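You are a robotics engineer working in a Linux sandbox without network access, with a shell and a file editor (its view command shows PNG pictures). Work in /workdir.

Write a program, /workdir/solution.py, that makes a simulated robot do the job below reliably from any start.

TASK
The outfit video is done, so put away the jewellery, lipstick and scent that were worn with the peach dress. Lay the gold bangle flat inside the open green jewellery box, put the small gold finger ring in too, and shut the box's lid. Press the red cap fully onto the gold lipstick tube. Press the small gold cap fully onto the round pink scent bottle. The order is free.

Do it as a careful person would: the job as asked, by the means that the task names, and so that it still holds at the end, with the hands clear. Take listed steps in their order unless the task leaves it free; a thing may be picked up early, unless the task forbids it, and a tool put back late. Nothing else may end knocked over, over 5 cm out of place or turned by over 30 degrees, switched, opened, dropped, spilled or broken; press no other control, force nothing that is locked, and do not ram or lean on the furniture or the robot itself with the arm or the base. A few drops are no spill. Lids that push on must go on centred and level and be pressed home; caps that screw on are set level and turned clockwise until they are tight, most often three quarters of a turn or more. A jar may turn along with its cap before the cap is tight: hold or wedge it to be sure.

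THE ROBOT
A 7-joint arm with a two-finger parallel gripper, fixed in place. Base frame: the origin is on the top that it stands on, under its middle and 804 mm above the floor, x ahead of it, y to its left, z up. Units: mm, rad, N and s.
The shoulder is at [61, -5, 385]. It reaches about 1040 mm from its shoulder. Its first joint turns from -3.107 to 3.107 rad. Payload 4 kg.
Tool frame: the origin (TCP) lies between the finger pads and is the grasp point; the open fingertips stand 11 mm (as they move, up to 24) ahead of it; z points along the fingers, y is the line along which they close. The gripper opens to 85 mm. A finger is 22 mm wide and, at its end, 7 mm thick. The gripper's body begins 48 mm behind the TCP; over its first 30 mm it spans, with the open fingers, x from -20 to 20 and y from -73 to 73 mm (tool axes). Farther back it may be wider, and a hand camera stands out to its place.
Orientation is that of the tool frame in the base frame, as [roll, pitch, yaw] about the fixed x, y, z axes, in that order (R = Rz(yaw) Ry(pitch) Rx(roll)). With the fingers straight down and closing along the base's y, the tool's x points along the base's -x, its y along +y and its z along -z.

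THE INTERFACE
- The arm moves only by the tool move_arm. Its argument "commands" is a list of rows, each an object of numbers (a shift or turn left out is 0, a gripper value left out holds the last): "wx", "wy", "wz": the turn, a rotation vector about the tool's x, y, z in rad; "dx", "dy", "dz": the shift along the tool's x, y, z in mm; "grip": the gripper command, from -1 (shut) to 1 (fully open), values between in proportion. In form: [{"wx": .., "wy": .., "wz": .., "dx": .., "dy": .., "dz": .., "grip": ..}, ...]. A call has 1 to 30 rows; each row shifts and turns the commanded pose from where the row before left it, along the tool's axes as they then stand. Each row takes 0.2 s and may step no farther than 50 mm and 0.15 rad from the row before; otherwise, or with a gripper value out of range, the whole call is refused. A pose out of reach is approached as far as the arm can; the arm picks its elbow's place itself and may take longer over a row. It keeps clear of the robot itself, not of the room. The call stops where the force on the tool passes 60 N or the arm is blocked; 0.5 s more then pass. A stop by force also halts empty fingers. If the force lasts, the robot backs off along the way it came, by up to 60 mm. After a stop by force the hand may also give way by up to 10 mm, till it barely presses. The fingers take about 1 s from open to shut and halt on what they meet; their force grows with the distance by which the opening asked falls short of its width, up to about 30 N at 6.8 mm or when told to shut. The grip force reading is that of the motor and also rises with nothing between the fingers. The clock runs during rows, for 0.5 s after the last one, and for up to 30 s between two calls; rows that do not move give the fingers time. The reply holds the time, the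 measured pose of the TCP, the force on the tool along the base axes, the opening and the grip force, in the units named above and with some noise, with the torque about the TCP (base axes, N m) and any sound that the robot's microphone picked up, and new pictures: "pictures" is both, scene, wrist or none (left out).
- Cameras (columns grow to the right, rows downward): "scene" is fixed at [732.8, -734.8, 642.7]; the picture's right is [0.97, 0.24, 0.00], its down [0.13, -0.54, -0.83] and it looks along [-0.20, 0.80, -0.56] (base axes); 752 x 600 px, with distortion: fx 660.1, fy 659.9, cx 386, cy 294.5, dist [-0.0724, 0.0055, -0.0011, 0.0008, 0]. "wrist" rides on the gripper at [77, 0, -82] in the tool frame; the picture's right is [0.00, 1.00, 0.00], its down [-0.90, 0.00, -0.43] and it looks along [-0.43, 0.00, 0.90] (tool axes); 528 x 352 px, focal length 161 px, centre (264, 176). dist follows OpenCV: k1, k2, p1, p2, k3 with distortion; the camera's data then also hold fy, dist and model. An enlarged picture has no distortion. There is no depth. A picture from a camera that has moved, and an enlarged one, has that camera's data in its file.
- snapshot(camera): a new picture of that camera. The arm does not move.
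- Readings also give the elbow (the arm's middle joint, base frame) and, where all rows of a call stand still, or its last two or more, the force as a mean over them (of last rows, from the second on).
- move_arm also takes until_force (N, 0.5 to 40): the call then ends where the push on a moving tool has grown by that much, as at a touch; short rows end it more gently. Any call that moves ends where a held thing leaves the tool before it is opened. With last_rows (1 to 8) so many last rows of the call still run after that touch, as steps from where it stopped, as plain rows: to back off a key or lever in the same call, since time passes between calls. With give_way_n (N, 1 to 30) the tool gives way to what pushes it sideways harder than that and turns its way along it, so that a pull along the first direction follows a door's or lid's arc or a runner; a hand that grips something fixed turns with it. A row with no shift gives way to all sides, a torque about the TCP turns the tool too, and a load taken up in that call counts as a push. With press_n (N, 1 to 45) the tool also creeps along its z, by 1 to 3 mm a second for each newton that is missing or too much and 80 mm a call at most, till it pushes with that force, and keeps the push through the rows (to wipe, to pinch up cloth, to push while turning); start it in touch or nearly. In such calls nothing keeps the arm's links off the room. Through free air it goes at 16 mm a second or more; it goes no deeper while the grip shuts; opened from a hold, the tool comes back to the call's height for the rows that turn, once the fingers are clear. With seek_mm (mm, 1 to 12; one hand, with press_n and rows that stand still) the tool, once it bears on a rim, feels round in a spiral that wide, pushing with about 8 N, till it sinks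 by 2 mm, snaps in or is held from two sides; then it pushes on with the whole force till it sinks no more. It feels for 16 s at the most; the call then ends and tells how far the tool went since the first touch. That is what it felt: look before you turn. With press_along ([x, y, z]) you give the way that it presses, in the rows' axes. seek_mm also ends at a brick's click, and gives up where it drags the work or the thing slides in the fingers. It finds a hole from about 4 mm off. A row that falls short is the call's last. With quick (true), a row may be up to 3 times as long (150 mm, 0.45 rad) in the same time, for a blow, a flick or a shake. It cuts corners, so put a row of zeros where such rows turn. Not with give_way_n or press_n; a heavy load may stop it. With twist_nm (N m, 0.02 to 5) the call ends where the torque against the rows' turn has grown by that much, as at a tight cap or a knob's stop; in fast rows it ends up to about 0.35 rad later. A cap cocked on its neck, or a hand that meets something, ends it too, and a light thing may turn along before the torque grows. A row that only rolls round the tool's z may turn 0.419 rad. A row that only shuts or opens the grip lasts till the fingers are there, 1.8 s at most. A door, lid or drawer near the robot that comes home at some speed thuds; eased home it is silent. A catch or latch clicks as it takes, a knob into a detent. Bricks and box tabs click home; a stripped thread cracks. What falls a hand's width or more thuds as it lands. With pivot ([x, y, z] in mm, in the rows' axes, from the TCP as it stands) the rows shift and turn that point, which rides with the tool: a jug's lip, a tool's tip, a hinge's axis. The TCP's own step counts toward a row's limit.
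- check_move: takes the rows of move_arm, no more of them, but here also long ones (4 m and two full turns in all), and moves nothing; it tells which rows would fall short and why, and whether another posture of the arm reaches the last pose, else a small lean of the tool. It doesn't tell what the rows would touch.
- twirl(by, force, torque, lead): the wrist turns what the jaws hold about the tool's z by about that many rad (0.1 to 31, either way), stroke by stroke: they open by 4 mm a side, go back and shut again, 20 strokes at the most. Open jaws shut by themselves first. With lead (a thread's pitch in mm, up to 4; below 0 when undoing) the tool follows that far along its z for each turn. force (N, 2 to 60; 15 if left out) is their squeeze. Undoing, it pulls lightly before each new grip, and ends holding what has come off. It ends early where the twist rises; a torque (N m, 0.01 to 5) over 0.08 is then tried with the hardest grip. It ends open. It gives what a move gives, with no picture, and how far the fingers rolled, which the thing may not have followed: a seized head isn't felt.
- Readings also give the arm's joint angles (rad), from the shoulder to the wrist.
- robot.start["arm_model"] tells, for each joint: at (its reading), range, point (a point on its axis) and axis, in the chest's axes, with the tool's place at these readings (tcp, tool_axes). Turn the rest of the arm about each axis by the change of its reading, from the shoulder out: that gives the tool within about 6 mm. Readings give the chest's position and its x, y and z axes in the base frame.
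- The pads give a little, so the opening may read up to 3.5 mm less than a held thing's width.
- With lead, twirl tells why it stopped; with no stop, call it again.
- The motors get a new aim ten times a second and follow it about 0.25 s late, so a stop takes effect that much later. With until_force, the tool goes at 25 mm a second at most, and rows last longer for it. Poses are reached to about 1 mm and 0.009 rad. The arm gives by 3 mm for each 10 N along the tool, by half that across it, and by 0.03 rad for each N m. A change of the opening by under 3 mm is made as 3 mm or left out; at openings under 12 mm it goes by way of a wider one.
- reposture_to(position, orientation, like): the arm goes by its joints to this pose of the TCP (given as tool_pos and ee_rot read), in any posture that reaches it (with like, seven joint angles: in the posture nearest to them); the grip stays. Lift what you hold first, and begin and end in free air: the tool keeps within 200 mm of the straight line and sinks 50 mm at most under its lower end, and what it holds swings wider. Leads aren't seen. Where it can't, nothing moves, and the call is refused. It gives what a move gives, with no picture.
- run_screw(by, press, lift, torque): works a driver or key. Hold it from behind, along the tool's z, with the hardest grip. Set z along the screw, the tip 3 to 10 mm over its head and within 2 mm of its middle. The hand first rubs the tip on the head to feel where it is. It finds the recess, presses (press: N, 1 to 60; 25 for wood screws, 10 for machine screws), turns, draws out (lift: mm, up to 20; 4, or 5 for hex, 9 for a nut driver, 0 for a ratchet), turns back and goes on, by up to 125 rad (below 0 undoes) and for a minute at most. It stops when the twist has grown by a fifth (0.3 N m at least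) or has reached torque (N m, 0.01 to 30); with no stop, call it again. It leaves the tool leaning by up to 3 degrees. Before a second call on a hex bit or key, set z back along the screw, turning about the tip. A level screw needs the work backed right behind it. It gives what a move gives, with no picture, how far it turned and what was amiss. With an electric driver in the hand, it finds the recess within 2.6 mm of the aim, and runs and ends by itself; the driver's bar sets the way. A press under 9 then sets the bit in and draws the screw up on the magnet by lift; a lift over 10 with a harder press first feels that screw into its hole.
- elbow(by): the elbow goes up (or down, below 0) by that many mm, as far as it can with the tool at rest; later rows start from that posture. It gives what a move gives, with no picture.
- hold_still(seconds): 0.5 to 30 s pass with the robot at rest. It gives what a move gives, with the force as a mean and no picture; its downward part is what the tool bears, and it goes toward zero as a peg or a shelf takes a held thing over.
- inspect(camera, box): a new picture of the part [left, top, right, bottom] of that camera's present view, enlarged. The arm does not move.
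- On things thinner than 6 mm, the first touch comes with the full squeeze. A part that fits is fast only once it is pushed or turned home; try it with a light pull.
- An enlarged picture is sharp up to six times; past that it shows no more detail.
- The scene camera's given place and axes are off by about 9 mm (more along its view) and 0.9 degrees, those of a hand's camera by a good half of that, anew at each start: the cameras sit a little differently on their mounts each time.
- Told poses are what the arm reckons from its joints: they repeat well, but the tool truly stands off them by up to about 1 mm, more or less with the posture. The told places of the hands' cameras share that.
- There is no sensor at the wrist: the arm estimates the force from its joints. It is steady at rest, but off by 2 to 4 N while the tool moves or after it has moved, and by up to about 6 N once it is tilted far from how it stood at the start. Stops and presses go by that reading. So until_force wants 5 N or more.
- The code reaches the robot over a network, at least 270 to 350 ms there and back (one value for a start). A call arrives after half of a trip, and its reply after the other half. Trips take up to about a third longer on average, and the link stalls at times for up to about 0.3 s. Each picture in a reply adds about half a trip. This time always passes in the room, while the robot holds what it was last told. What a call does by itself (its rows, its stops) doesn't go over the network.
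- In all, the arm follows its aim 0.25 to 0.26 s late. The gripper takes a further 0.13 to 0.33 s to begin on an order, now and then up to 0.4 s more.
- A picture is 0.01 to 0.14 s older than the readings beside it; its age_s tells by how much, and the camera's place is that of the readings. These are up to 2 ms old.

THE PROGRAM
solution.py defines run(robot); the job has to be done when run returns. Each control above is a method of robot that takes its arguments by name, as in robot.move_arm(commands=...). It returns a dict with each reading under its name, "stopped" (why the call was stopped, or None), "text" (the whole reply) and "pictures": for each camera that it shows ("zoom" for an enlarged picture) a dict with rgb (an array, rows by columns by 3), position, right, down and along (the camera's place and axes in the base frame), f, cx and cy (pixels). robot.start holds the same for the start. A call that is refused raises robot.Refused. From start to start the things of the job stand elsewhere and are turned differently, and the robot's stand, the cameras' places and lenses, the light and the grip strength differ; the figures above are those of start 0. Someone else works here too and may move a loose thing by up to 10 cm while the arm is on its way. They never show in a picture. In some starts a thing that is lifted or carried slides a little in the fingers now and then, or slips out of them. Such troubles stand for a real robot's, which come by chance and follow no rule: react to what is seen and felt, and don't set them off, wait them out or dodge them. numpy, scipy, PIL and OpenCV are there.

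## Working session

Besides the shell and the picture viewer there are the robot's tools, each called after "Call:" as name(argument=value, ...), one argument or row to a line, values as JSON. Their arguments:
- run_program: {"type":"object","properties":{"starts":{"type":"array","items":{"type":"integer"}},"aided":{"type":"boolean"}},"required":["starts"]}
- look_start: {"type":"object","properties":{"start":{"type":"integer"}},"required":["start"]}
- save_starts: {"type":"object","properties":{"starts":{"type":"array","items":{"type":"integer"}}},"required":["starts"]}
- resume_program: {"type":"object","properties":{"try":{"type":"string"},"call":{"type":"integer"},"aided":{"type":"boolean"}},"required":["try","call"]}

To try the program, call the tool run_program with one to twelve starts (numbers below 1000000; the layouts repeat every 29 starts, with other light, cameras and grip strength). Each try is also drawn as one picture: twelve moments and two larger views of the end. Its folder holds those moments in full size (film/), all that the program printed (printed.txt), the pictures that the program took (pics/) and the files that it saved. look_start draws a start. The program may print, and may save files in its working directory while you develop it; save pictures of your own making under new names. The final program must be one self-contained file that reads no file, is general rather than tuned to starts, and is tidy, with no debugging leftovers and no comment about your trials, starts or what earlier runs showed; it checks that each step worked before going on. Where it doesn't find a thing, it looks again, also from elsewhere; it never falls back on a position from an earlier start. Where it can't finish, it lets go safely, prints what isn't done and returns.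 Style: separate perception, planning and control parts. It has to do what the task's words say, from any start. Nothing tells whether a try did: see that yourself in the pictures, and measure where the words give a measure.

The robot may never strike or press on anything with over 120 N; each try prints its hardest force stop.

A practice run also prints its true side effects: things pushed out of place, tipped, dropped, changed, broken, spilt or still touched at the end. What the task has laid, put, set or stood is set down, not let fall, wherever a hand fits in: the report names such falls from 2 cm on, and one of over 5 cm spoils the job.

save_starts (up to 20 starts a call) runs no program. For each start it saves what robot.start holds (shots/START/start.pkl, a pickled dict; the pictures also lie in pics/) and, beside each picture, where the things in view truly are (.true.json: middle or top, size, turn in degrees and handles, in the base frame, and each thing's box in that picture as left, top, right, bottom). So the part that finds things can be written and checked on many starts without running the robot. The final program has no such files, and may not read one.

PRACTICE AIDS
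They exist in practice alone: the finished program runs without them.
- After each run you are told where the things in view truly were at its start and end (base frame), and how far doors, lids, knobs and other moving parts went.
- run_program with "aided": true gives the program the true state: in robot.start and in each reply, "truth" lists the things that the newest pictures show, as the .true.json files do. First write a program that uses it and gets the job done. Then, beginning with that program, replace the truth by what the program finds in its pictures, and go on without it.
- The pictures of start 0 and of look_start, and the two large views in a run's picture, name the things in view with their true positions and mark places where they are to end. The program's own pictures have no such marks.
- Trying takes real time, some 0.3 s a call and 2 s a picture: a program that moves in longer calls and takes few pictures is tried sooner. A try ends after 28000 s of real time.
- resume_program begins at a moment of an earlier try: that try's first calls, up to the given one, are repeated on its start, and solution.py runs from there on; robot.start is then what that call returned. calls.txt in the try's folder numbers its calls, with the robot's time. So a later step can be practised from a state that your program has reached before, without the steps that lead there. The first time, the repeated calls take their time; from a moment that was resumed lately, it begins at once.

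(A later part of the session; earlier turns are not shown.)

Call:
run_program(
  starts=[134,135,136,137,138,139,140,141,142,143,144,145],
  aided=true,
)

```text
start 134: the program ran to its end; ended at 530 s after 300 calls; force stops 0; side effects: none; picture: runs/029_start134/film.png
truly, at the start (base frame, mm): bangle middle [762.0, -322.0, 3.0], turned 51.0 degrees; jewellery box top [453.0, 99.0, 6.0], turned 66.0 degrees; ring middle [383.0, -122.0, 2.0], turned -100.0 degrees; jewellery box middle [453.0, 99.0, 25.0], turned 66.0 degrees; jewellery box lid middle [481.0, 162.0, 109.0], turned to 100.0 degrees (shut 0.0, open 100.0); red lipstick middle [337.0, -17.0, 32.0], turned 12.0 degrees; rose scent bottle middle [774.0, -468.0, 35.0], turned 30.0 degrees; red lipstick cap middle [311.0, 141.0, 20.0], turned 135.0 degrees; polish dauber middle [354.0, -170.0, 37.0], turned 135.0 degrees; polish lid middle [410.0, -240.0, 15.0], turned 135.0 degrees; polish tin middle [410.0, -240.0, 8.0], turned 135.0 degrees
truly, at the end (base frame, mm): jewellery box middle [454.0, 100.0, 25.0], turned 66.0 degrees; jewellery box lid middle [453.0, 97.0, 56.0], turned to -0.0 degrees (shut 0.0, open 100.0); red lipstick middle [336.0, -17.0, 32.0], turned 12.0 degrees; rose scent bottle middle [774.0, -469.0, 35.0], turned 30.0 degrees; rose scent cap middle [774.0, -469.0, 67.0], turned 104.0 degrees; right yoke tassel cord middle [733.0, -696.0, 5.0]; right neck tassel cord middle [700.0, -764.0, 5.0]; left neck tassel cord middle [663.0, -787.0, 5.0]; polish lid middle [410.0, -240.0, 15.0], turned 135.0 degrees; polish tin middle [410.0, -240.0, 8.0], turned 135.0 degrees; left yoke tassel cord middle [599.0, -823.0, 5.0]; shoe brush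 middle [301.0, -265.0, 20.0], turned 140.0 degrees
truly, parts that move: jewellery box lid turns from 0 (shut) to 100 (open) degrees: 100 at the start, 0 to 100 on the way, -0 at the end; third bench drawer slides from 0 (shut) to 340 (open) mm: -0 at the start, -0 to -0 on the way, -0 at the end; fourth bench drawer slides from 0 (shut) to 340 (open) mm: 0 at the start, 0 to 0 on the way, 0 at the end
All done.

start 135: the program ran to its end; ended at 591 s after 324 calls; force stops 0; side effects: none; picture: runs/029_start135/film.png
truly, at the start (base frame, mm): bangle middle [687.0, -229.0, -1.0], turned -112.0 degrees; jewellery box top [413.0, 163.0, 2.0], turned -53.0 degrees; ring middle [508.0, -177.0, -2.0], turned 93.0 degrees; jewellery box middle [413.0, 163.0, 21.0], turned -53.0 degrees; jewellery box lid middle [454.0, 107.0, 105.0], turned to 100.0 degrees (shut 0.0, open 100.0); red lipstick middle [547.0, 119.0, 28.0], turned 96.0 degrees; rose scent bottle middle [652.0, -95.0, 31.0], turned 31.0 degrees; red lipstick cap middle [311.0, 212.0, 16.0], turned 135.0 degrees
truly, at the end (base frame, mm): jewellery box middle [415.0, 161.0, 21.0], turned -53.0 degrees; jewellery box lid middle [413.0, 164.0, 52.0], turned to -0.0 degrees (shut 0.0, open 100.0); red lipstick middle [546.0, 120.0, 28.0], turned 96.0 degrees; rose scent bottle middle [592.0, -65.0, 31.0], turned 34.0 degrees; rose scent cap middle [592.0, -65.0, 63.0], turned 75.0 degrees; red lipstick cap middle [546.0, 120.0, 45.0], turned 60.0 degrees; polish dauber middle [354.0, -99.0, 33.0], turned 135.0 degrees; polish lid middle [410.0, -170.0, 11.0], turned 135.0 degrees; polish tin middle [410.0, -170.0, 4.0], turned 135.0 degrees
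truly, parts that move: jewellery box lid turns from 0 (shut) to 100 (open) degrees: 100 at the start, -0 to 100 on the way, -0 at the end; third bench drawer slides from 0 (shut) to 340 (open) mm: -0 at the start, -0 to -0 on the way, -0 at the end; fourth bench drawer slides from 0 (shut) to 340 (open) mm: 0 at the start, 0 to 0 on the way, 0 at the end; second bench drawer slides from 0 (shut) to 340 (open) mm: 0 at the start, 0 to 0 on the way, 0 at the end
Setback: the scent bottle has been moved.
All done.

start 136: the program ran to its end; ended at 505 s after 315 calls; force stops 0; side effects: none; picture: runs/029_start136/film.png
truly, at the start (base frame, mm): bangle middle [531.0, -136.0, -1.0], turned -82.0 degrees; jewellery box top [333.0, 97.0, 2.0], turned 55.0 degrees; ring middle [586.0, -281.0, -2.0], turned -15.0 degrees; jewellery box middle [333.0, 97.0, 21.0], turned 55.0 degrees; jewellery box lid middle [373.0, 154.0, 105.0], turned to 100.0 degrees (shut 0.0, open 100.0); red lipstick middle [167.0, 242.0, 28.0], turned 20.0 degrees; rose scent bottle middle [717.0, -327.0, 31.0], turned -77.0 degrees; polish lid middle [339.0, -170.0, 11.0], turned 135.0 degrees; polish dauber middle [283.0, -99.0, 33.0], turned 135.0 degrees; shoe brush middle [230.0, -194.0, 16.0], turned 140.0 degrees; rose scent cap middle [771.0, -233.0, 7.0], turned 135.0 degrees; boot lace end middle [138.0, -412.0, 177.0]; boot lace end middle [83.0, -357.0, 177.0]
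truly, at the end (base frame, mm): jewellery box middle [333.0, 98.0, 21.0], turned 55.0 degrees; jewellery box lid middle [331.0, 95.0, 52.0], turned to -0.0 degrees (shut 0.0, open 100.0); red lipstick middle [167.0, 242.0, 28.0], turned 20.0 degrees; rose scent bottle middle [628.0, -296.0, 31.0], turned -79.0 degrees; rose scent cap middle [628.0, -296.0, 63.0], turned 150.0 degrees; polish lid middle [339.0, -170.0, 11.0], turned 135.0 degrees; right yoke tassel cord middle [662.0, -626.0, 1.0]; right neck tassel cord middle [629.0, -694.0, 1.0]; shoe brush middle [230.0, -194.0, 16.0], turned 140.0 degrees; polish dauber middle [283.0, -99.0, 33.0], turned 135.0 degrees; left neck tassel cord middle [592.0, -716.0, 1.0]; boot lace end middle [138.0, -412.0, 177.0]; left yoke tassel cord middle [529.0, -752.0, 1.0]
truly, parts that move: jewellery box lid turns from 0 (shut) to 100 (open) degrees: 100 at the start, -0 to 100 on the way, -0 at the end; third bench drawer slides from 0 (shut) to 340 (open) mm: -0 at the start, -0 to -0 on the way, -0 at the end
Setback: the scent bottle is not where it was.
All done.

start 137: the program ran to its end; ended at 546 s after 319 calls; force stops 0; side effects: none; picture: runs/029_start137/film.png
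truly, at the start (base frame, mm): bangle middle [660.0, -181.0, -1.0], turned 180.0 degrees; jewellery box top [368.0, 110.0, 2.0], turned 42.0 degrees; ring middle [535.0, -95.0, -2.0], turned -10.0 degrees; jewellery box middle [368.0, 110.0, 21.0], turned 42.0 degrees; jewellery box lid middle [419.0, 157.0, 105.0], turned to 100.0 degrees (shut 0.0, open 100.0); red lipstick middle [321.0, -62.0, 28.0], turned 104.0 degrees; rose scent bottle middle [827.0, -449.0, 31.0], turned 35.0 degrees; polish lid middle [375.0, -205.0, 11.0], turned 135.0 degrees; polish tin middle [375.0, -205.0, 4.0], turned 135.0 degrees; polish dauber middle [318.0, -134.0, 33.0], turned 135.0 degrees; shoe brush middle [265.0, -230.0, 16.0], turned 140.0 degrees; rose scent cap middle [806.0, -269.0, 7.0], turned 135.0 degrees; boot lace end middle [174.0, -447.0, 177.0]
truly, at the end (base frame, mm): jewellery box middle [368.0, 112.0, 21.0], turned 43.0 degrees; jewellery box lid middle [365.0, 109.0, 52.0], turned to -0.0 degrees (shut 0.0, open 100.0); red lipstick middle [321.0, -62.0, 28.0], turned 104.0 degrees; rose scent bottle middle [827.0, -449.0, 31.0], turned 35.0 degrees; rose scent cap middle [827.0, -449.0, 63.0], turned 166.0 degrees; right yoke tassel cord middle [698.0, -661.0, 1.0]; second bench drawer middle [802.0, -460.0, -131.0], slid to 0.0 (shut 0.0, open 340.0); right neck tassel cord middle [664.0, -729.0, 1.0]; left neck tassel cord middle [628.0, -751.0, 1.0]; left yoke tassel cord middle [564.0, -787.0, 1.0]; polish lid middle [375.0, -205.0, 11.0], turned 135.0 degrees; polish tin middle [375.0, -205.0, 4.0], turned 135.0 degrees
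truly, parts that move: jewellery box lid turns from 0 (shut) to 100 (open) degrees: 100 at the start, -0 to 100 on the way, -0 at the end; second bench drawer slides from 0 (shut) to 340 (open) mm: 0 at the start, 0 to 0 on the way, 0 at the end; third bench drawer slides from 0 (shut) to 340 (open) mm: -0 at the start, -0 to -0 on the way, -0 at the end; fourth bench drawer slides from 0 (shut) to 340 (open) mm: 0 at the start, 0 to 0 on the way, 0 at the end
All done.

start 138: the program ran to its end; ended at 527 s after 306 calls; force stops 0; side effects: none; picture: runs/029_start138/film.png
truly, at the start (base frame, mm): bangle middle [735.0, -199.0, 3.0], turned 35.0 degrees; jewellery box top [511.0, -35.0, 6.0], turned -21.0 degrees; ring middle [438.0, -141.0, 2.0], turned 64.0 degrees; jewellery box middle [511.0, -35.0, 25.0], turned -21.0 degrees; jewellery box lid middle [575.0, -60.0, 109.0], turned to 100.0 degrees (shut 0.0, open 100.0); red lipstick middle [348.0, 14.0, 32.0], turned 3.0 degrees; rose scent bottle middle [889.0, -484.0, 35.0], turned 74.0 degrees; polish dauber middle [354.0, -170.0, 37.0], turned 135.0 degrees; polish lid middle [410.0, -240.0, 15.0], turned 135.0 degrees; polish tin middle [410.0, -240.0, 8.0], turned 135.0 degrees; red lipstick cap middle [311.0, 141.0, 20.0], turned 135.0 degrees; shoe brush middle [301.0, -265.0, 20.0], turned 140.0 degrees
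truly, at the end (base frame, mm): jewellery box middle [513.0, -38.0, 25.0], turned -22.0 degrees; jewellery box lid middle [510.0, -36.0, 56.0], turned to -0.0 degrees (shut 0.0, open 100.0); red lipstick middle [348.0, 15.0, 32.0], turned 3.0 degrees; rose scent bottle middle [889.0, -484.0, 35.0], turned 74.0 degrees; rose scent cap middle [889.0, -484.0, 67.0], turned 174.0 degrees; right yoke tassel cord middle [733.0, -696.0, 5.0]; right neck tassel cord middle [700.0, -764.0, 5.0]; left neck tassel cord middle [663.0, -787.0, 5.0]; left yoke tassel cord middle [599.0, -823.0, 5.0]
truly, parts that move: jewellery box lid turns from 0 (shut) to 100 (open) degrees: 100 at the start, -0 to 100 on the way, -0 at the end; third bench drawer slides from 0 (shut) to 340 (open) mm: -0 at the start, -0 to -0 on the way, -0 at the end
All done.

start 139: the program ran to its end; ended at 1912 s after 1325 calls; force stops 0; side effects: none; picture: runs/029_start139/film.png
truly, at the start (base frame, mm): bangle middle [800.0, -108.0, -1.0], turned 161.0 degrees; jewellery box top [560.0, 62.0, 2.0], turned 147.0 degrees; ring middle [713.0, -23.0, -2.0], turned 84.0 degrees; jewellery box middle [560.0, 62.0, 21.0], turned 147.0 degrees; jewellery box lid middle [502.0, 100.0, 105.0], turned to 100.0 degrees (shut 0.0, open 100.0); red lipstick middle [448.0, 258.0, 28.0], turned 34.0 degrees; rose scent bottle middle [648.0, -187.0, 31.0], turned 137.0 degrees; red lipstick cap middle [346.0, 247.0, 16.0], turned 135.0 degrees; polish dauber middle [389.0, -64.0, 33.0], turned 135.0 degrees; polish lid middle [445.0, -134.0, 11.0], turned 135.0 degrees; polish tin middle [445.0, -134.0, 4.0], turned 135.0 degrees
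truly, at the end (base frame, mm): jewellery box middle [559.0, 65.0, 21.0], turned 147.0 degrees; jewellery box lid middle [562.0, 63.0, 52.0], turned to -0.0 degrees (shut 0.0, open 100.0); red lipstick middle [448.0, 258.0, 28.0], turned 34.0 degrees; rose scent bottle middle [648.0, -187.0, 31.0], turned 137.0 degrees; red lipstick cap middle [346.0, 247.0, 16.0], turned 135.0 degrees; polish dauber middle [389.0, -64.0, 33.0], turned 135.0 degrees; third bench drawer middle [516.0, -32.0, -131.0], slid to -0.0 (shut 0.0, open 340.0); polish lid middle [445.0, -134.0, 11.0], turned 135.0 degrees; polish tin middle [445.0, -134.0, 4.0], turned 135.0 degrees; shoe brush middle [336.0, -159.0, 16.0], turned 140.0 degrees; fourth bench drawer middle [159.0, 325.0, -131.0], slid to 0.0 (shut 0.0, open 340.0)
truly, parts that move: jewellery box lid turns from 0 (shut) to 100 (open) degrees: 100 at the start, -0 to 100 on the way, -0 at the end; third bench drawer slides from 0 (shut) to 340 (open) mm: -0 at the start, -0 to -0 on the way, -0 at the end; fourth bench drawer slides from 0 (shut) to 340 (open) mm: 0 at the start, 0 to 0 on the way, 0 at the end
Setback: the lipstick is not to be seen.
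Setback: the lipstick is not to be seen.
Setback: the lipstick is not to be seen.
Setback: the lipstick is not to be seen.
Setback: the gold cap is not where it was.
Setback: the gold cap is not where it was.
Setback: the gold cap is not where it was.
Setback: the gold cap is not where it was.
Setback: the lipstick is not to be seen.
Setback: the lipstick is not to be seen.
Setback: the lipstick is not to be seen.
Setback: the lipstick is not to be seen.
Setback: the gold cap is not where it was.
Setback: the gold cap is not where it was.
Setback: the gold cap is not where it was.
Setback: the gold cap is not where it was.
Setback: the lipstick is not to be seen.
Setback: the lipstick is not to be seen.
Setback: the lipstick is not to be seen.
Setback: the lipstick is not to be seen.
Setback: the gold cap is not where it was.
Setback: the gold cap is not where it was.
Setback: the gold cap is not where it was.
Setback: the gold cap is not where it was.
Not done: the lipstick is not capped; the scent is not capped.

start 140: the program ran to its end; ended at 572 s after 337 calls; force stops 0; side effects: none; picture: runs/029_start140/film.png
truly, at the start (base frame, mm): bangle middle [778.0, -151.0, -1.0], turned -95.0 degrees; jewellery box top [520.0, 51.0, 2.0], turned 19.0 degrees; ring middle [664.0, -43.0, -2.0], turned 59.0 degrees; jewellery box middle [520.0, 51.0, 21.0], turned 19.0 degrees; jewellery box lid middle [586.0, 73.0, 105.0], turned to 100.0 degrees (shut 0.0, open 100.0); red lipstick middle [460.0, 219.0, 28.0], turned -91.0 degrees; rose scent bottle middle [856.0, -320.0, 31.0], turned 18.0 degrees; polish lid middle [410.0, -170.0, 11.0], turned 135.0 degrees; polish tin middle [410.0, -170.0, 4.0], turned 135.0 degrees; polish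 dauber middle [354.0, -99.0, 33.0], turned 135.0 degrees; shoe brush middle [301.0, -194.0, 16.0], turned 140.0 degrees; boot lace end middle [209.0, -412.0, 177.0]; boot lace end middle [154.0, -357.0, 177.0]; laced boot middle [192.0, -377.0, 114.0], turned -135.0 degrees; rose scent cap middle [841.0, -233.0, 7.0], turned 135.0 degrees; third bench drawer middle [481.0, -67.0, -131.0], slid to -0.0 (shut 0.0, open 340.0)
truly, at the end (base frame, mm): jewellery box middle [513.0, 47.0, 21.0], turned 18.0 degrees; jewellery box lid middle [510.0, 46.0, 52.0], turned to -0.0 degrees (shut 0.0, open 100.0); red lipstick middle [460.0, 219.0, 28.0], turned -91.0 degrees; rose scent bottle middle [856.0, -320.0, 31.0], turned 18.0 degrees; rose scent cap middle [856.0, -320.0, 63.0], turned 119.0 degrees; second bench drawer middle [838.0, -424.0, -131.0], slid to 0.0 (shut 0.0, open 340.0); right yoke tassel cord middle [733.0, -626.0, 1.0]; right neck tassel cord middle [700.0, -694.0, 1.0]; polish lid middle [410.0, -170.0, 11.0], turned 135.0 degrees; polish tin middle [410.0, -170.0, 4.0], turned 135.0 degrees; left neck tassel cord middle [663.0, -716.0, 1.0]
truly, parts that move: jewellery box lid turns from 0 (shut) to 100 (open) degrees: 100 at the start, -0 to 100 on the way, -0 at the end; third bench drawer slides from 0 (shut) to 340 (open) mm: -0 at the start, -0 to -0 on the way, -0 at the end; second bench drawer slides from 0 (shut) to 340 (open) mm: 0 at the start, 0 to 0 on the way, 0 at the end; fourth bench drawer slides from 0 (shut) to 340 (open) mm: 0 at the start, 0 to 0 on the way, 0 at the end
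Setback: the arm stopped in row 17: the held thing left the tool; the commanded pose is now the measured one.
All done.

start 141: the program ran to its end; ended at 520 s after 314 calls; force stops 0; side effects: none; picture: runs/029_start141/film.png
truly, at the start (base frame, mm): bangle middle [635.0, -76.0, -1.0], turned 65.0 degrees; jewellery box top [452.0, -5.0, 2.0], turned -131.0 degrees; ring middle [595.0, -1.0, -2.0], turned -88.0 degrees; jewellery box middle [452.0, -5.0, 21.0], turned -131.0 degrees; jewellery box lid middle [406.0, -57.0, 105.0], turned to 100.0 degrees (shut 0.0, open 100.0); red lipstick middle [520.0, 81.0, 28.0], turned -147.0 degrees; rose scent bottle middle [617.0, -213.0, 31.0], turned 29.0 degrees; polish lid middle [410.0, -170.0, 11.0], turned 135.0 degrees; polish dauber middle [354.0, -99.0, 33.0], turned 135.0 degrees; polish tin middle [410.0, -170.0, 4.0], turned 135.0 degrees; shoe brush middle [301.0, -194.0, 16.0], turned 140.0 degrees
truly, at the end (base frame, mm): jewellery box middle [452.0, -7.0, 21.0], turned -131.0 degrees; jewellery box lid middle [454.0, -4.0, 52.0], turned to -0.0 degrees (shut 0.0, open 100.0); red lipstick middle [520.0, 81.0, 28.0], turned -146.0 degrees; rose scent bottle middle [671.0, -238.0, 31.0], turned 25.0 degrees; rose scent cap middle [671.0, -238.0, 63.0], turned 59.0 degrees; polish lid middle [410.0, -170.0, 11.0], turned 135.0 degrees; polish tin middle [410.0, -170.0, 4.0], turned 135.0 degrees; red lipstick cap middle [520.0, 81.0, 45.0], turned 30.0 degrees; polish dauber middle [354.0, -99.0, 33.0], turned 135.0 degrees; third bench drawer middle [481.0, -67.0, -131.0], slid to -0.0 (shut 0.0, open 340.0); shoe brush middle [301.0, -194.0, 16.0], turned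 140.0 degrees; second bench drawer middle [838.0, -424.0, -131.0], slid to 0.0 (shut 0.0, open 340.0)
truly, parts that move: jewellery box lid turns from 0 (shut) to 100 (open) degrees: 100 at the start, -0 to 100 on the way, -0 at the end; third bench drawer slides from 0 (shut) to 340 (open) mm: -0 at the start, -0 to -0 on the way, -0 at the end; second bench drawer slides from 0 (shut) to 340 (open) mm: 0 at the start, 0 to 0 on the way, 0 at the end; fourth bench drawer slides from 0 (shut) to 340 (open) mm: 0 at the start, 0 to 0 on the way, 0 at the end
Setback: the scent bottle has been moved.
All done.

start 142: the program ran to its end; ended at 470 s after 305 calls; force stops 0; side effects: ring was let fall 5 cm into its place; picture: runs/029_start142/film.png
truly, at the start (base frame, mm): bangle middle [612.0, 2.0, -1.0], turned -47.0 degrees; jewellery box top [467.0, -11.0, 2.0], turned -133.0 degrees; ring middle [504.0, 93.0, -2.0], turned -38.0 degrees; jewellery box middle [467.0, -11.0, 21.0], turned -133.0 degrees; jewellery box lid middle [419.0, -62.0, 105.0], turned to 100.0 degrees (shut 0.0, open 100.0); red lipstick middle [447.0, 198.0, 28.0], turned -162.0 degrees; rose scent bottle middle [919.0, -303.0, 31.0], turned -116.0 degrees; red lipstick cap middle [311.0, 212.0, 16.0], turned 135.0 degrees; polish dauber middle [354.0, -99.0, 33.0], turned 135.0 degrees; polish lid middle [410.0, -170.0, 11.0], turned 135.0 degrees; polish tin middle [410.0, -170.0, 4.0], turned 135.0 degrees
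truly, at the end (base frame, mm): jewellery box middle [466.0, -12.0, 21.0], turned -133.0 degrees; jewellery box lid middle [469.0, -10.0, 52.0], turned to -0.0 degrees (shut 0.0, open 100.0); red lipstick middle [447.0, 198.0, 28.0], turned -162.0 degrees; rose scent bottle middle [919.0, -303.0, 31.0], turned -116.0 degrees; rose scent cap middle [919.0, -303.0, 63.0], turned -176.0 degrees; right yoke tassel cord middle [733.0, -626.0, 1.0]; right neck tassel cord middle [700.0, -694.0, 1.0]
truly, parts that move: jewellery box lid turns from 0 (shut) to 100 (open) degrees: 100 at the start, -0 to 100 on the way, -0 at the end; third bench drawer slides from 0 (shut) to 340 (open) mm: -0 at the start, -0 to -0 on the way, -0 at the end; second bench drawer slides from 0 (shut) to 340 (open) mm: 0 at the start, 0 to 0 on the way, 0 at the end
Setback: the arm stopped in row 9: the held thing left the tool; the commanded pose is now the measured one.
All done.

start 143: the program ran to its end; ended at 465 s after 292 calls; force stops 0; side effects: none; picture: runs/029_start143/film.png
truly, at the start (base frame, mm): bangle middle [788.0, -87.0, -1.0], turned -142.0 degrees; jewellery box top [525.0, 33.0, 2.0], turned 152.0 degrees; ring middle [675.0, 4.0, -2.0], turned -170.0 degrees; jewellery box middle [525.0, 33.0, 21.0], turned 152.0 degrees; jewellery box lid middle [463.0, 65.0, 105.0], turned to 100.0 degrees (shut 0.0, open 100.0); red lipstick middle [474.0, 188.0, 28.0], turned 77.0 degrees; rose scent bottle middle [846.0, -317.0, 31.0], turned 5.0 degrees; boot lace end middle [280.0, -412.0, 177.0]; boot lace end middle [224.0, -357.0, 177.0]; boot lace end middle [205.0, -331.0, 177.0]; laced boot middle [263.0, -377.0, 114.0],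 turned -135.0 degrees; boot lace end middle [150.0, -275.0, 177.0]; laced boot middle [185.0, -292.0, 114.0], turned -135.0 degrees; shoe brush middle [371.0, -194.0, 16.0], turned 140.0 degrees; glass spray middle [113.0, -339.0, 553.0], turned 135.0 degrees; polish lid middle [481.0, -170.0, 11.0], turned 135.0 degrees
truly, at the end (base frame, mm): jewellery box middle [522.0, 35.0, 21.0], turned 152.0 degrees; jewellery box lid middle [525.0, 33.0, 52.0], turned to -0.0 degrees (shut 0.0, open 100.0); red lipstick middle [474.0, 188.0, 28.0], turned 77.0 degrees; rose scent bottle middle [847.0, -316.0, 31.0], turned 5.0 degrees; rose scent cap middle [847.0, -316.0, 63.0], turned 120.0 degrees; polish lid middle [481.0, -170.0, 11.0], turned 135.0 degrees; polish tin middle [481.0, -170.0, 4.0], turned 135.0 degrees; second bench drawer middle [908.0, -424.0, -131.0], slid to 0.0 (shut 0.0, open 340.0); right yoke tassel cord middle [804.0, -626.0, 1.0]; polish dauber middle [424.0, -99.0, 33.0], turned 135.0 degrees; third bench drawer middle [551.0, -67.0, -131.0], slid to -0.0 (shut 0.0, open 340.0); shoe brush middle [371.0, -194.0, 16.0], turned 140.0 degrees; right neck tassel cord middle [770.0, -694.0, 1.0]
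truly, parts that move: jewellery box lid turns from 0 (shut) to 100 (open) degrees: 100 at the start, -0 to 100 on the way, -0 at the end; third bench drawer slides from 0 (shut) to 340 (open) mm: -0 at the start, -0 to -0 on the way, -0 at the end; second bench drawer slides from 0 (shut) to 340 (open) mm: 0 at the start, 0 to 0 on the way, 0 at the end; fourth bench drawer slides from 0 (shut) to 340 (open) mm: 0 at the start, 0 to 0 on the way, 0 at the end
All done.

start 144: the program ran to its end; ended at 1685 s after 1118 calls; force stops 0; side effects: ring on the floor; picture: runs/029_start144/film.png
truly, at the start (base frame, mm): bangle middle [672.0, -175.0, -1.0], turned -77.0 degrees; jewellery box top [383.0, 66.0, 2.0], turned 6.0 degrees; ring middle [665.0, -57.0, -2.0], turned -58.0 degrees; jewellery box middle [383.0, 66.0, 21.0], turned 6.0 degrees; jewellery box lid middle [452.0, 73.0, 105.0], turned to 100.0 degrees (shut 0.0, open 100.0); red lipstick middle [339.0, 279.0, 28.0], turned 150.0 degrees; rose scent bottle middle [757.0, -330.0, 31.0], turned 165.0 degrees; polish dauber middle [354.0, -99.0, 33.0], turned 135.0 degrees; polish lid middle [410.0, -170.0, 11.0], turned 135.0 degrees; polish tin middle [410.0, -170.0, 4.0], turned 135.0 degrees; shoe brush middle [301.0, -194.0, 16.0], turned 140.0 degrees
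truly, at the end (base frame, mm): bangle middle [384.0, 79.0, 5.0], turned 79.0 degrees; jewellery box top [383.0, 66.0, 2.0], turned 6.0 degrees; jewellery box middle [383.0, 66.0, 21.0], turned 6.0 degrees; jewellery box lid middle [452.0, 73.0, 105.0], turned to 100.0 degrees (shut 0.0, open 100.0); red lipstick middle [339.0, 278.0, 28.0], turned 150.0 degrees; rose scent bottle middle [757.0, -330.0, 31.0], turned 166.0 degrees; red lipstick cap middle [339.0, 278.0, 45.0], turned 150.0 degrees
truly, parts that move: jewellery box lid turns from 0 (shut) to 100 (open) degrees: 100 at the start, 100 to 100 on the way, 100 at the end; third bench drawer slides from 0 (shut) to 340 (open) mm: -0 at the start, -0 to -0 on the way, -0 at the end; second bench drawer slides from 0 (shut) to 340 (open) mm: 0 at the start, 0 to 0 on the way, 0 at the end; fourth bench drawer slides from 0 (shut) to 340 (open) mm: 0 at the start, 0 to 0 on the way, 0 at the end
Setback: the arm stopped in row 2: the held thing left the tool; the commanded pose is now the measured one.
Setback: the ring is not to be seen.
Setback: the ring is not to be seen.
Setback: the ring is not where it was.
Setback: the ring is not where it was.
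Setback: the ring is not to be seen.
Setback: the ring is not to be seen.
Setback: the ring is not to be seen.
Setback: the ring is not to be seen.
Setback: the ring is not where it was.
Setback: the ring is not to be seen.
Setback: the ring is not to be seen.
Not done: the ring is not in the box; the lid is not shut.

start 145: the program ran to its end; ended at 470 s after 295 calls; force stops 0; side effects: none; picture: runs/029_start145/film.png
truly, at the start (base frame, mm): bangle middle [687.0, -231.0, -1.0], turned -5.0 degrees; jewellery box top [503.0, 96.0, 2.0], turned 60.0 degrees; ring middle [634.0, -17.0, -2.0], turned 100.0 degrees; jewellery box middle [503.0, 96.0, 21.0], turned 60.0 degrees; jewellery box lid middle [539.0, 156.0, 105.0], turned to 100.0 degrees (shut 0.0, open 100.0); red lipstick middle [321.0, 288.0, 28.0], turned -140.0 degrees; rose scent bottle middle [798.0, -158.0, 31.0], turned 98.0 degrees; red lipstick cap middle [311.0, 212.0, 16.0], turned 135.0 degrees; polish dauber middle [354.0, -99.0, 33.0], turned 135.0 degrees
truly, at the end (base frame, mm): jewellery box middle [504.0, 97.0, 21.0], turned 59.0 degrees; jewellery box lid middle [502.0, 94.0, 52.0], turned to -0.0 degrees (shut 0.0, open 100.0); red lipstick middle [321.0, 289.0, 28.0], turned -140.0 degrees; rose scent bottle middle [799.0, -158.0, 31.0], turned 97.0 degrees; rose scent cap middle [799.0, -158.0, 63.0], turned 134.0 degrees; polish lid middle [410.0, -170.0, 11.0], turned 135.0 degrees; polish dauber middle [354.0, -99.0, 33.0], turned 135.0 degrees; shoe brush middle [301.0, -194.0, 16.0], turned 140.0 degrees
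truly, parts that move: jewellery box lid turns from 0 (shut) to 100 (open) degrees: 100 at the start, 0 to 100 on the way, -0 at the end; third bench drawer slides from 0 (shut) to 340 (open) mm: -0 at the start, -0 to -0 on the way, -0 at the end; fourth bench drawer slides from 0 (shut) to 340 (open) mm: 0 at the start, 0 to 0 on the way, 0 at the end
All done.
```

```bash
cd /workdir && grep -vE "^   #[0-9]+ t " runs/029_start139/log.txt | cut -c1-210 | head -120
```

```text
> withdraw #0 cpu 0
> get_bearings #0 cpu 0
   #4 detect jewellery box [(0.5, [551.0, 66.0, 37.0])]
   #4 detect scent bottle [(0.61, [646.0, -192.0, 33.0])]
   #4 detect lipstick [(0.55, [869.0, -204.0, 31.0]), (0.25, [453.0, 243.0, 31.0]), (0.18, [711.0, -41.0, 31.0])]
   #4 detect red cap [(0.8, [354.0, 234.0, 20.0]), (0.22, [631.0, -176.0, 20.0]), (0.2, [434.0, 291.0, 20.0])]
   #4 detect bangle [(0.83, [795.0, -116.0, 3.0])]
   #4 detect gold cap [(0.37, [711.0, -38.0, 10.0])]
   #4 detect ring []
> search jewellery box #5 cpu 5
   #8 detect jewellery box [(0.73, [561.0, 69.0, 37.0])]
   #9 fit jewellery box 1 sup 0.71 [553.9   70.54 -15.65] moved [ -8.13  -0.84 -15.65] rot [ 0.    0.   -2.82] lid 99.9 ERR [ -6.1    8.54 -11.65] tilt 0
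> search scent bottle #9 cpu 7
   #11 detect scent bottle [(0.59, [650.0, -180.0, 33.0])]
   #12 fit scent bottle 1 sup 0.98 [ 647.44 -179.46  -12.15] moved [ -2.28   1.23 -12.15] rot [0. 0. 0.]  ERR [-0.56  7.54 -9.95] tilt 0
> search lipstick #12 cpu 7
   #14 detect lipstick [(0.49, [879.0, -191.0, 31.0]), (0.16, [794.0, -130.0, 31.0])]
   #15 fit lipstick 1 sup 0.42 [ 873.97 -190.65    8.13] moved [-2.64  0.44  8.13] rot [0. 0. 0.]  ERR [ 425.97 -448.65   10.93] tilt 0
   #17 detect lipstick [(0.49, [878.0, -191.0, 31.0]), (0.16, [820.0, -126.0, 31.0])]
   #18 fit lipstick 1 sup 0.52 [ 875.38 -190.82    6.95] moved [-1.92 -0.08  6.95] rot [0. 0. 0.]  ERR [ 427.38 -448.82    9.75] tilt 0
> search red cap #18 cpu 7
   #20 detect red cap [(0.69, [344.0, 254.0, 20.0]), (0.24, [442.0, 263.0, 20.0])]
   #21 fit red cap 1 sup 0.98 [339.59 251.57 -11.01] moved [ -3.75  -2.12 -11.01] rot [0. 0. 0.]  ERR [-6.41  4.57 -7.41] tilt 0
> search bangle #21 cpu 7
   #23 detect bangle [(0.67, [799.0, -101.0, 3.0])]
   #24 fit bangle 1 sup 0.93 [ 801.42 -101.55  -13.94] moved [  2.17   0.18 -13.94] rot [0. 0. 0.]  ERR [  1.42   6.45 -10.14] tilt 0
> search ring #24 cpu 7
   #28 detect ring [(0.81, [711.0, -32.0, 2.0]), (0.4, [872.0, -199.0, 2.0]), (0.3, [441.0, 268.0, 2.0])]
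   #30 detect ring [(0.66, [714.0, -17.0, 2.0])]
   #31 fit ring 1 sup 1.00 [710.69 -15.88 -14.75] moved [ -2.91   0.88 -14.75] rot [0. 0. 0.]  ERR [ -2.31   7.12 -10.85] tilt 0
> search gold cap #31 cpu 8
   #33 detect gold cap []
   #35 detect gold cap []
   #39 detect gold cap [(0.91, [870.0, -203.0, 10.0]), (0.37, [711.0, -38.0, 10.0]), (0.36, [641.0, -163.0, 10.0])]
   #41 detect gold cap []
   #43 detect gold cap []
   #45 detect gold cap []
   #47 detect gold cap []
   #52 detect gold cap [(0.2, [368.0, -50.0, 10.0])]
   #57 detect gold cap [(0.51, [441.0, 263.0, 10.0]), (0.38, [652.0, -239.0, 10.0]), (0.34, [471.0, -4.0, 10.0])]
   #58 fit gold cap 1 sup 0.52 [439.52 259.12 -17.14] moved [ -1.25  -3.92 -17.14] rot [0. 0. 0.]  
> calibrate #58 cpu 9
   #61 fit ring 1 sup 1.00 [720.94 -19.86 -14.29] moved [  0.71   2.87 -14.29] rot [0. 0. 0.]  ERR [  7.94   3.14 -10.39] tilt 0
   #63 fit ring 1 sup 0.99 [721.22 -20.94 -14.91] moved [  0.45   1.13 -14.91] rot [0. 0. 0.]  ERR [  8.22   2.06 -11.01] tilt 0
   #65 fit ring 1 sup 0.99 [711.18 -15.41 -15.03] moved [ -1.55   0.04 -15.03] rot [0. 0. 0.]  ERR [ -1.82   7.59 -11.13] tilt 0
   #67 fit ring 1 sup 0.99 [706.7  -26.07 -15.  ] moved [ -0.2   -1.76 -15.  ] rot [0. 0. 0.]  ERR [ -6.3   -3.07 -11.1 ] tilt 0
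   #69 fit ring 1 sup 1.00 [707.3  -27.47 -15.32] moved [  0.03  -4.09 -15.32] rot [0. 0. 0.]  ERR [ -5.7   -4.47 -11.42] tilt 0
   #71 fit ring 1 sup 1.00 [709.91 -15.85 -14.42] moved [ -3.58  -0.02 -14.42] rot [0. 0. 0.]  ERR [ -3.09   7.15 -10.52] tilt 0
   #73 fit ring 1 sup 1.00 [709.83 -17.45 -14.27] moved [  1.22  -4.36 -14.27] rot [0. 0. 0.]  ERR [ -3.17   5.55 -10.37] tilt 0
   #75 fit ring 1 sup 1.00 [711.08 -16.92 -12.38] moved [  1.3    3.62 -12.38] rot [0. 0. 0.]  ERR [-1.92  6.08 -8.48] tilt 0
   #77 fit ring 1 sup 1.00 [715.3  -16.84 -14.92] moved [  3.12  -0.19 -14.92] rot [0. 0. 0.]  ERR [  2.3    6.16 -11.02] tilt 0
   #79 fit ring 1 sup 1.00 [707.84 -16.73 -12.32] moved [ -1.77   0.12 -12.32] rot [0. 0. 0.]  ERR [-5.16  6.27 -8.42] tilt 0
   #81 fit ring 1 sup 1.00 [718.83 -18.61 -14.08] moved [  2.27  -2.82 -14.08] rot [0. 0. 0.]  ERR [  5.83   4.39 -10.18] tilt 0
   #83 fit ring 1 sup 0.99 [708.34 -19.59 -14.83] moved [  2.05   2.41 -14.83] rot [0. 0. 0.]  ERR [ -4.66   3.41 -10.93] tilt 0
mount [  4.3   -1.27 -10.71] [-0.42  0.51 -0.3 ] [713.75 -22.68  -1.5 ] [0.07 0.22 0.09 0.21 0.16 0.14 0.31 0.28 0.92 0.11 0.08 1.04]
> withdraw #83 cpu 10
> stow bangle #83 cpu 10
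> locate bangle #83 cpu 10
> search bangle #83 cpu 10
   #84 watch jewellery box here 0.07 off 5 there 0.07 off 5 
   #84 watch scent bottle here 0.55 off 3 there 0.55 off 3 
   #84 watch lipstick here 0.54 off 5 there 0.54 off 5 
   #84 watch red cap here 0.00 off 20 there 0.00 off 229 
   #86 detect bangle [(0.83, [800.0, -108.0, -1.0])]
   #87 fit bangle 1 sup 0.92 [ 800.06 -108.23   -4.33] moved [ 0.17 -0.15 -0.93] rot [0. 0. 0.]  ERR [ 0.06 -0.23 -0.53] tilt 0
> bring bangle jewellery box #87 cpu 10
> locate jewellery box #87 cpu 10
> search jewellery box #87 cpu 10
   #88 watch jewellery box here 0.45 off 2 there 0.45 off 2 
   #88 watch scent bottle here 0.57 off 3 there 0.57 off 3 
   #88 watch lipstick here 0.54 off 5 there 0.54 off 5 
   #88 watch red cap here 0.69 off 5 there 0.69 off 5 
   #90 detect jewellery box [(0.78, [560.0, 65.0, 33.0])]
   #91 fit jewellery box 1 sup 0.75 [559.28  63.1   -5.67] moved [-0.41 -1.69 -2.27] rot [ 0.    0.   -2.66] lid 99.9 ERR [-0.72  1.1  -1.67] tilt 0
   plan plan_transfer [ 768.81 -116.53   20.74] twist -1.15 tilt 0 span 720 
   plan plan_transfer [557.89  44.31  26.74] twist -0.40 tilt 0 span 502 
> measure jewellery box #91 cpu 14
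   #92 watch jewellery box here 0.48 off 6 there 0.48 off 6 
   #92 watch scent bottle here 0.56 off 3 there 0.56 off 3 
   #92 watch lipstick here 0.54 off 5 there 0.54 off 5 
   #92 watch red cap here 0.69 off 5 there 0.69 off 5 
   #96 fit jewellery box 2 sup 0.75 [560.67  62.54  -4.07] moved [-0.11  0.72 -0.67] rot [ 0.    0.   -0.05] lid 99.9 ERR [ 0.67  0.54 -0.07] tilt 0
   plan plan_transfer [ 768.81 -116.53   20.74] twist -1.15 tilt 0 span 720 
   plan plan_transfer [558.44  43.65  26.07] twist -0.40 tilt 0 span 503 
> take #96 cpu 17
> measure bangle #97 cpu 17
   #98 watch jewellery box here 0.46 off 4 there 0.46 off 4 
   #98 watch scent bottle here 0.54 off 3 there 0.54 off 3 
   #98 watch lipstick here 0.54 off 5 there 0.54 off 5 
   #98 watch red cap here 0.68 off 5 there 0.68 off 5 
   #102 fit bangle 2 sup 0.90 [ 799.83 -107.84   -4.07] moved [-0.28  0.12 -0.67] rot [0. 0. 0.]  ERR [-0.17  0.16 -0.27] tilt 0
   #104 watch jewellery box here 0.50 off 5 there 0.50 off 5 
   #104 watch scent bottle here 0.56 off 3 there 0.56 off 3 
   #104 watch lipstick here 0.54 off 5 there 0.54 off 5 
   #104 watch red cap here 0.68 off 5 there 0.68 off 5 
> sees_in_place #104 cpu 17
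   #105 fit bangle 1 sup 0.89 [ 799.48 -107.17   -3.81] moved [-0.34  0.66 -0.41] rot [0. 0. 0.]  ERR [-0.52  0.83 -0.01] tilt 0
   #109 fit bangle 1 sup 0.33 [  1.92 -30.63  23.79] moved [0.   0.93 0.  ] rot [0. 0. 0.]  INHAND
   #109 fit bangle 1 sup 0.88 [ -0.07 -30.73  24.17] moved [-1.98 -0.1   0.38] rot [-0.05 -0.14 -0.29]  INHAND
   #110 REL bangle [ -0.5  -30.85  21.01] believed [  1.92 -30.64  20.99] tilt 0 
   #111 watch jewellery box here 0.50 off 5 there 0.50 off 5 
   #111 watch scent bottle here 0.56 off 3 there 0.56 off 3 
   #111 watch lipstick here 0.54 off 5 there 0.54 off 5 
   #111 watch red cap here 0.68 off 5 there 0.68 off 5 
   #112 REL bangle [ -1.91 -32.32  22.94] believed [  1.92 -30.64  20.99] tilt 4 SLID
> sees_in_place #112 cpu 20
   #113 fit jewellery box 1 sup 0.93 [559.46  62.45  -4.23] moved [-1.22 -0.09 -0.16] rot [ 0.   0.  -0.1] lid 99.9 ERR [-0.54  0.45 -0.23] tilt 0
   #114 fit bangle 1 sup 0.80 [ -0.76 -30.98  27.56] moved [-0.75 -0.32  3.39] rot [-1.48  1.19 -0.27]  INHAND
> set_down #115 cpu 20
   #117 REL bangle [ -1.34 -31.79  21.28] believed [  1.17 -30.98  24.34] tilt 1 SLID
> is_stowed bangle #120 cpu 20
   #121 watch jewellery box here 0.25 off 5 there 0.25 off 5 
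   #121 watch scent bottle here 0.53 off 3 there 0.53 off 3 
   #121 watch lipstick here 0.54 off 5 there 0.54 off 5 
   #121 watch red cap here 0.69 off 5 there 0.69 off 5 
   #125 interpret (array([565.99,  76.83,   5.58]), 'axis', array([0., 0., 1.]), 'ERR [-0.01 -0.17  0.58] tilt 0')
> withdraw #125 cpu 21
> stow ring #125 cpu 21
> locate ring #125 cpu 21
> search ring #125 cpu 21
```

```bash
cd /workdir && cat > dev/mont.py <<'EOF'
import cv2,numpy as np,glob,sys
d=sys.argv[1]; ims=[]
for pat in sys.argv[2:]:
  for n in sorted(glob.glob(d+'/'+pat)):
    im=cv2.imread(n); s=min(480/im.shape[1],330/im.shape[0]); im=cv2.resize(im,None,fx=s,fy=s,interpolation=cv2.INTER_AREA); c=np.zeros((331,481,3),np.uint8); c[:im.shape[0],:im.shape[1]]=im; cv2.putText(c,n.split('/')[-1][:-4],(5,20),0,0.6,(255,255,255),2); ims.append(c)
while len(ims)%3: ims.append(np.zeros((331,481,3),np.uint8))
cv2.imwrite('/tmp/m.png',np.vstack([np.hstack(ims[i:i+3]) for i in range(0,len(ims),3)]))
EOF
python dev/mont.py runs/029_start139 'pics/000_scene*g' 'o015*' 'o018*' 'o058*' 'pics/*033_*g' 'pics/*041_*g'; ls runs/029_start139/pics | head -8; grep -E "fit (lipstick|gold cap)|detect (lipstick|gold cap)" runs/029_start139/log.txt | cut -c1-170 | sed -n 14,50p
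```

```text
000_scene.json
000_scene.png
000_wrist.json
000_wrist.png
001_zoom.json
001_zoom.png
002_zoom.json
002_zoom.png
   #52 detect gold cap [(0.2, [368.0, -50.0, 10.0])]
   #57 detect gold cap [(0.51, [441.0, 263.0, 10.0]), (0.38, [652.0, -239.0, 10.0]), (0.34, [471.0, -4.0, 10.0])]
   #58 fit gold cap 1 sup 0.52 [439.52 259.12 -17.14] moved [ -1.25  -3.92 -17.14] rot [0. 0. 0.]  
   #210 detect lipstick [(0.51, [878.0, -199.0, 27.0])]
   #211 fit lipstick 1 sup 0.43 [ 872.76 -197.26    7.84] moved [-3.43  0.91 11.24] rot [0. 0. 0.]  ERR [ 424.76 -455.26   10.64] tilt 0
   #214 detect lipstick [(0.51, [877.0, -197.0, 27.0])]
   #215 fit lipstick 1 sup 0.37 [ 873.66 -193.55    6.38] moved [-3.07  3.35  9.78] rot [0. 0. 0.]  ERR [ 425.66 -451.55    9.18] tilt 0
   #219 detect lipstick [(0.83, [451.0, 247.0, 27.0]), (0.57, [454.0, 237.0, 27.0]), (0.56, [870.0, -202.0, 27.0])]
   #222 detect lipstick [(0.23, [602.0, 195.0, 27.0]), (0.2, [398.0, 399.0, 27.0])]
   #225 detect lipstick []
   #228 detect lipstick [(0.23, [603.0, 191.0, 27.0]), (0.17, [400.0, 397.0, 27.0])]
   #231 detect lipstick []
   #237 detect lipstick [(0.25, [447.0, 259.0, 27.0])]
   #243 detect lipstick [(0.21, [630.0, 159.0, 27.0]), (0.2, [375.0, 412.0, 27.0]), (0.2, [588.0, 201.0, 27.0])]
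   #249 detect lipstick [(0.5, [877.0, -198.0, 27.0])]
   #250 fit lipstick 1 sup 0.35 [ 871.34 -198.18    5.08] moved [-4.76  0.21  8.48] rot [0. 0. 0.]  ERR [ 423.34 -456.18    7.88] tilt 0
   #258 detect lipstick [(0.32, [866.0, -189.0, 27.0]), (0.2, [449.0, 258.0, 27.0]), (0.18, [406.0, -103.0, 27.0])]
   #259 fit lipstick 1 sup 0.30 [ 857.13 -180.14   -2.22] moved [-0.95  0.83  1.17] rot [0. 0. 0.]  ERR [ 409.13 -438.14    0.58] tilt 0
   #265 detect lipstick [(0.4, [875.0, -192.0, 27.0]), (0.24, [651.0, 156.0, 27.0]), (0.24, [688.0, 119.0, 27.0])]
   #266 fit lipstick 1 sup 0.21 [ 872.3  -186.84   -0.64] moved [-1.44  3.53  2.76] rot [0. 0. 0.]  ERR [ 424.3  -444.84    2.16] tilt 0
   #272 detect lipstick [(0.28, [449.0, 260.0, 27.0])]
   #278 detect lipstick [(0.33, [872.0, -189.0, 27.0]), (0.31, [368.0, 466.0, 27.0]), (0.3, [625.0, 213.0, 27.0])]
   #279 fit lipstick 1 sup 0.31 [ 867.34 -179.61   -2.54] moved [-0.96  1.58  0.86] rot [0. 0. 0.]  ERR [ 419.34 -437.61    0.26] tilt 0
   #280 fit lipstick 1 sup 0.22 [366.22 465.77  -6.49] moved [-0.59 -0.12 -3.09] rot [0. 0. 0.]  ERR [-81.78 207.77  -3.69] tilt 0
   #281 fit lipstick 1 sup 0.12 [625.68 211.71  -1.03] moved [ 0.39 -0.17  2.37] rot [0. 0. 0.]  ERR [177.68 -46.29   1.77] tilt 0
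   #289 detect lipstick [(0.84, [451.0, 247.0, 27.0]), (0.57, [454.0, 237.0, 27.0]), (0.56, [870.0, -202.0, 27.0])]
   #292 detect lipstick [(0.22, [602.0, 195.0, 27.0]), (0.19, [397.0, 400.0, 27.0])]
   #295 detect lipstick []
   #298 detect lipstick [(0.24, [603.0, 191.0, 27.0]), (0.17, [399.0, 397.0, 27.0])]
   #301 detect lipstick []
   #307 detect lipstick [(0.25, [447.0, 260.0, 27.0])]
   #313 detect lipstick [(0.21, [628.0, 158.0, 27.0]), (0.2, [587.0, 200.0, 27.0]), (0.19, [373.0, 412.0, 27.0])]
   #319 detect lipstick [(0.5, [877.0, -198.0, 27.0])]
   #320 fit lipstick 1 sup 0.33 [ 870.81 -197.94    5.67] moved [-4.73  0.43  9.06] rot [0. 0. 0.]  ERR [ 422.81 -455.94    8.47] tilt 0
   #327 detect lipstick [(0.31, [859.0, -183.0, 27.0]), (0.21, [449.0, 258.0, 27.0]), (0.19, [407.0, -106.0, 27.0])]
   #328 fit lipstick 1 sup 0.30 [ 859.09 -182.34   -3.23] moved [-1.04  0.73  0.17] rot [0. 0. 0.]  ERR [ 411.09 -440.34   -0.43] tilt 0
   #334 detect lipstick [(0.4, [874.0, -192.0, 27.0]), (0.24, [649.0, 160.0, 27.0]), (0.24, [687.0, 121.0, 27.0])]
```

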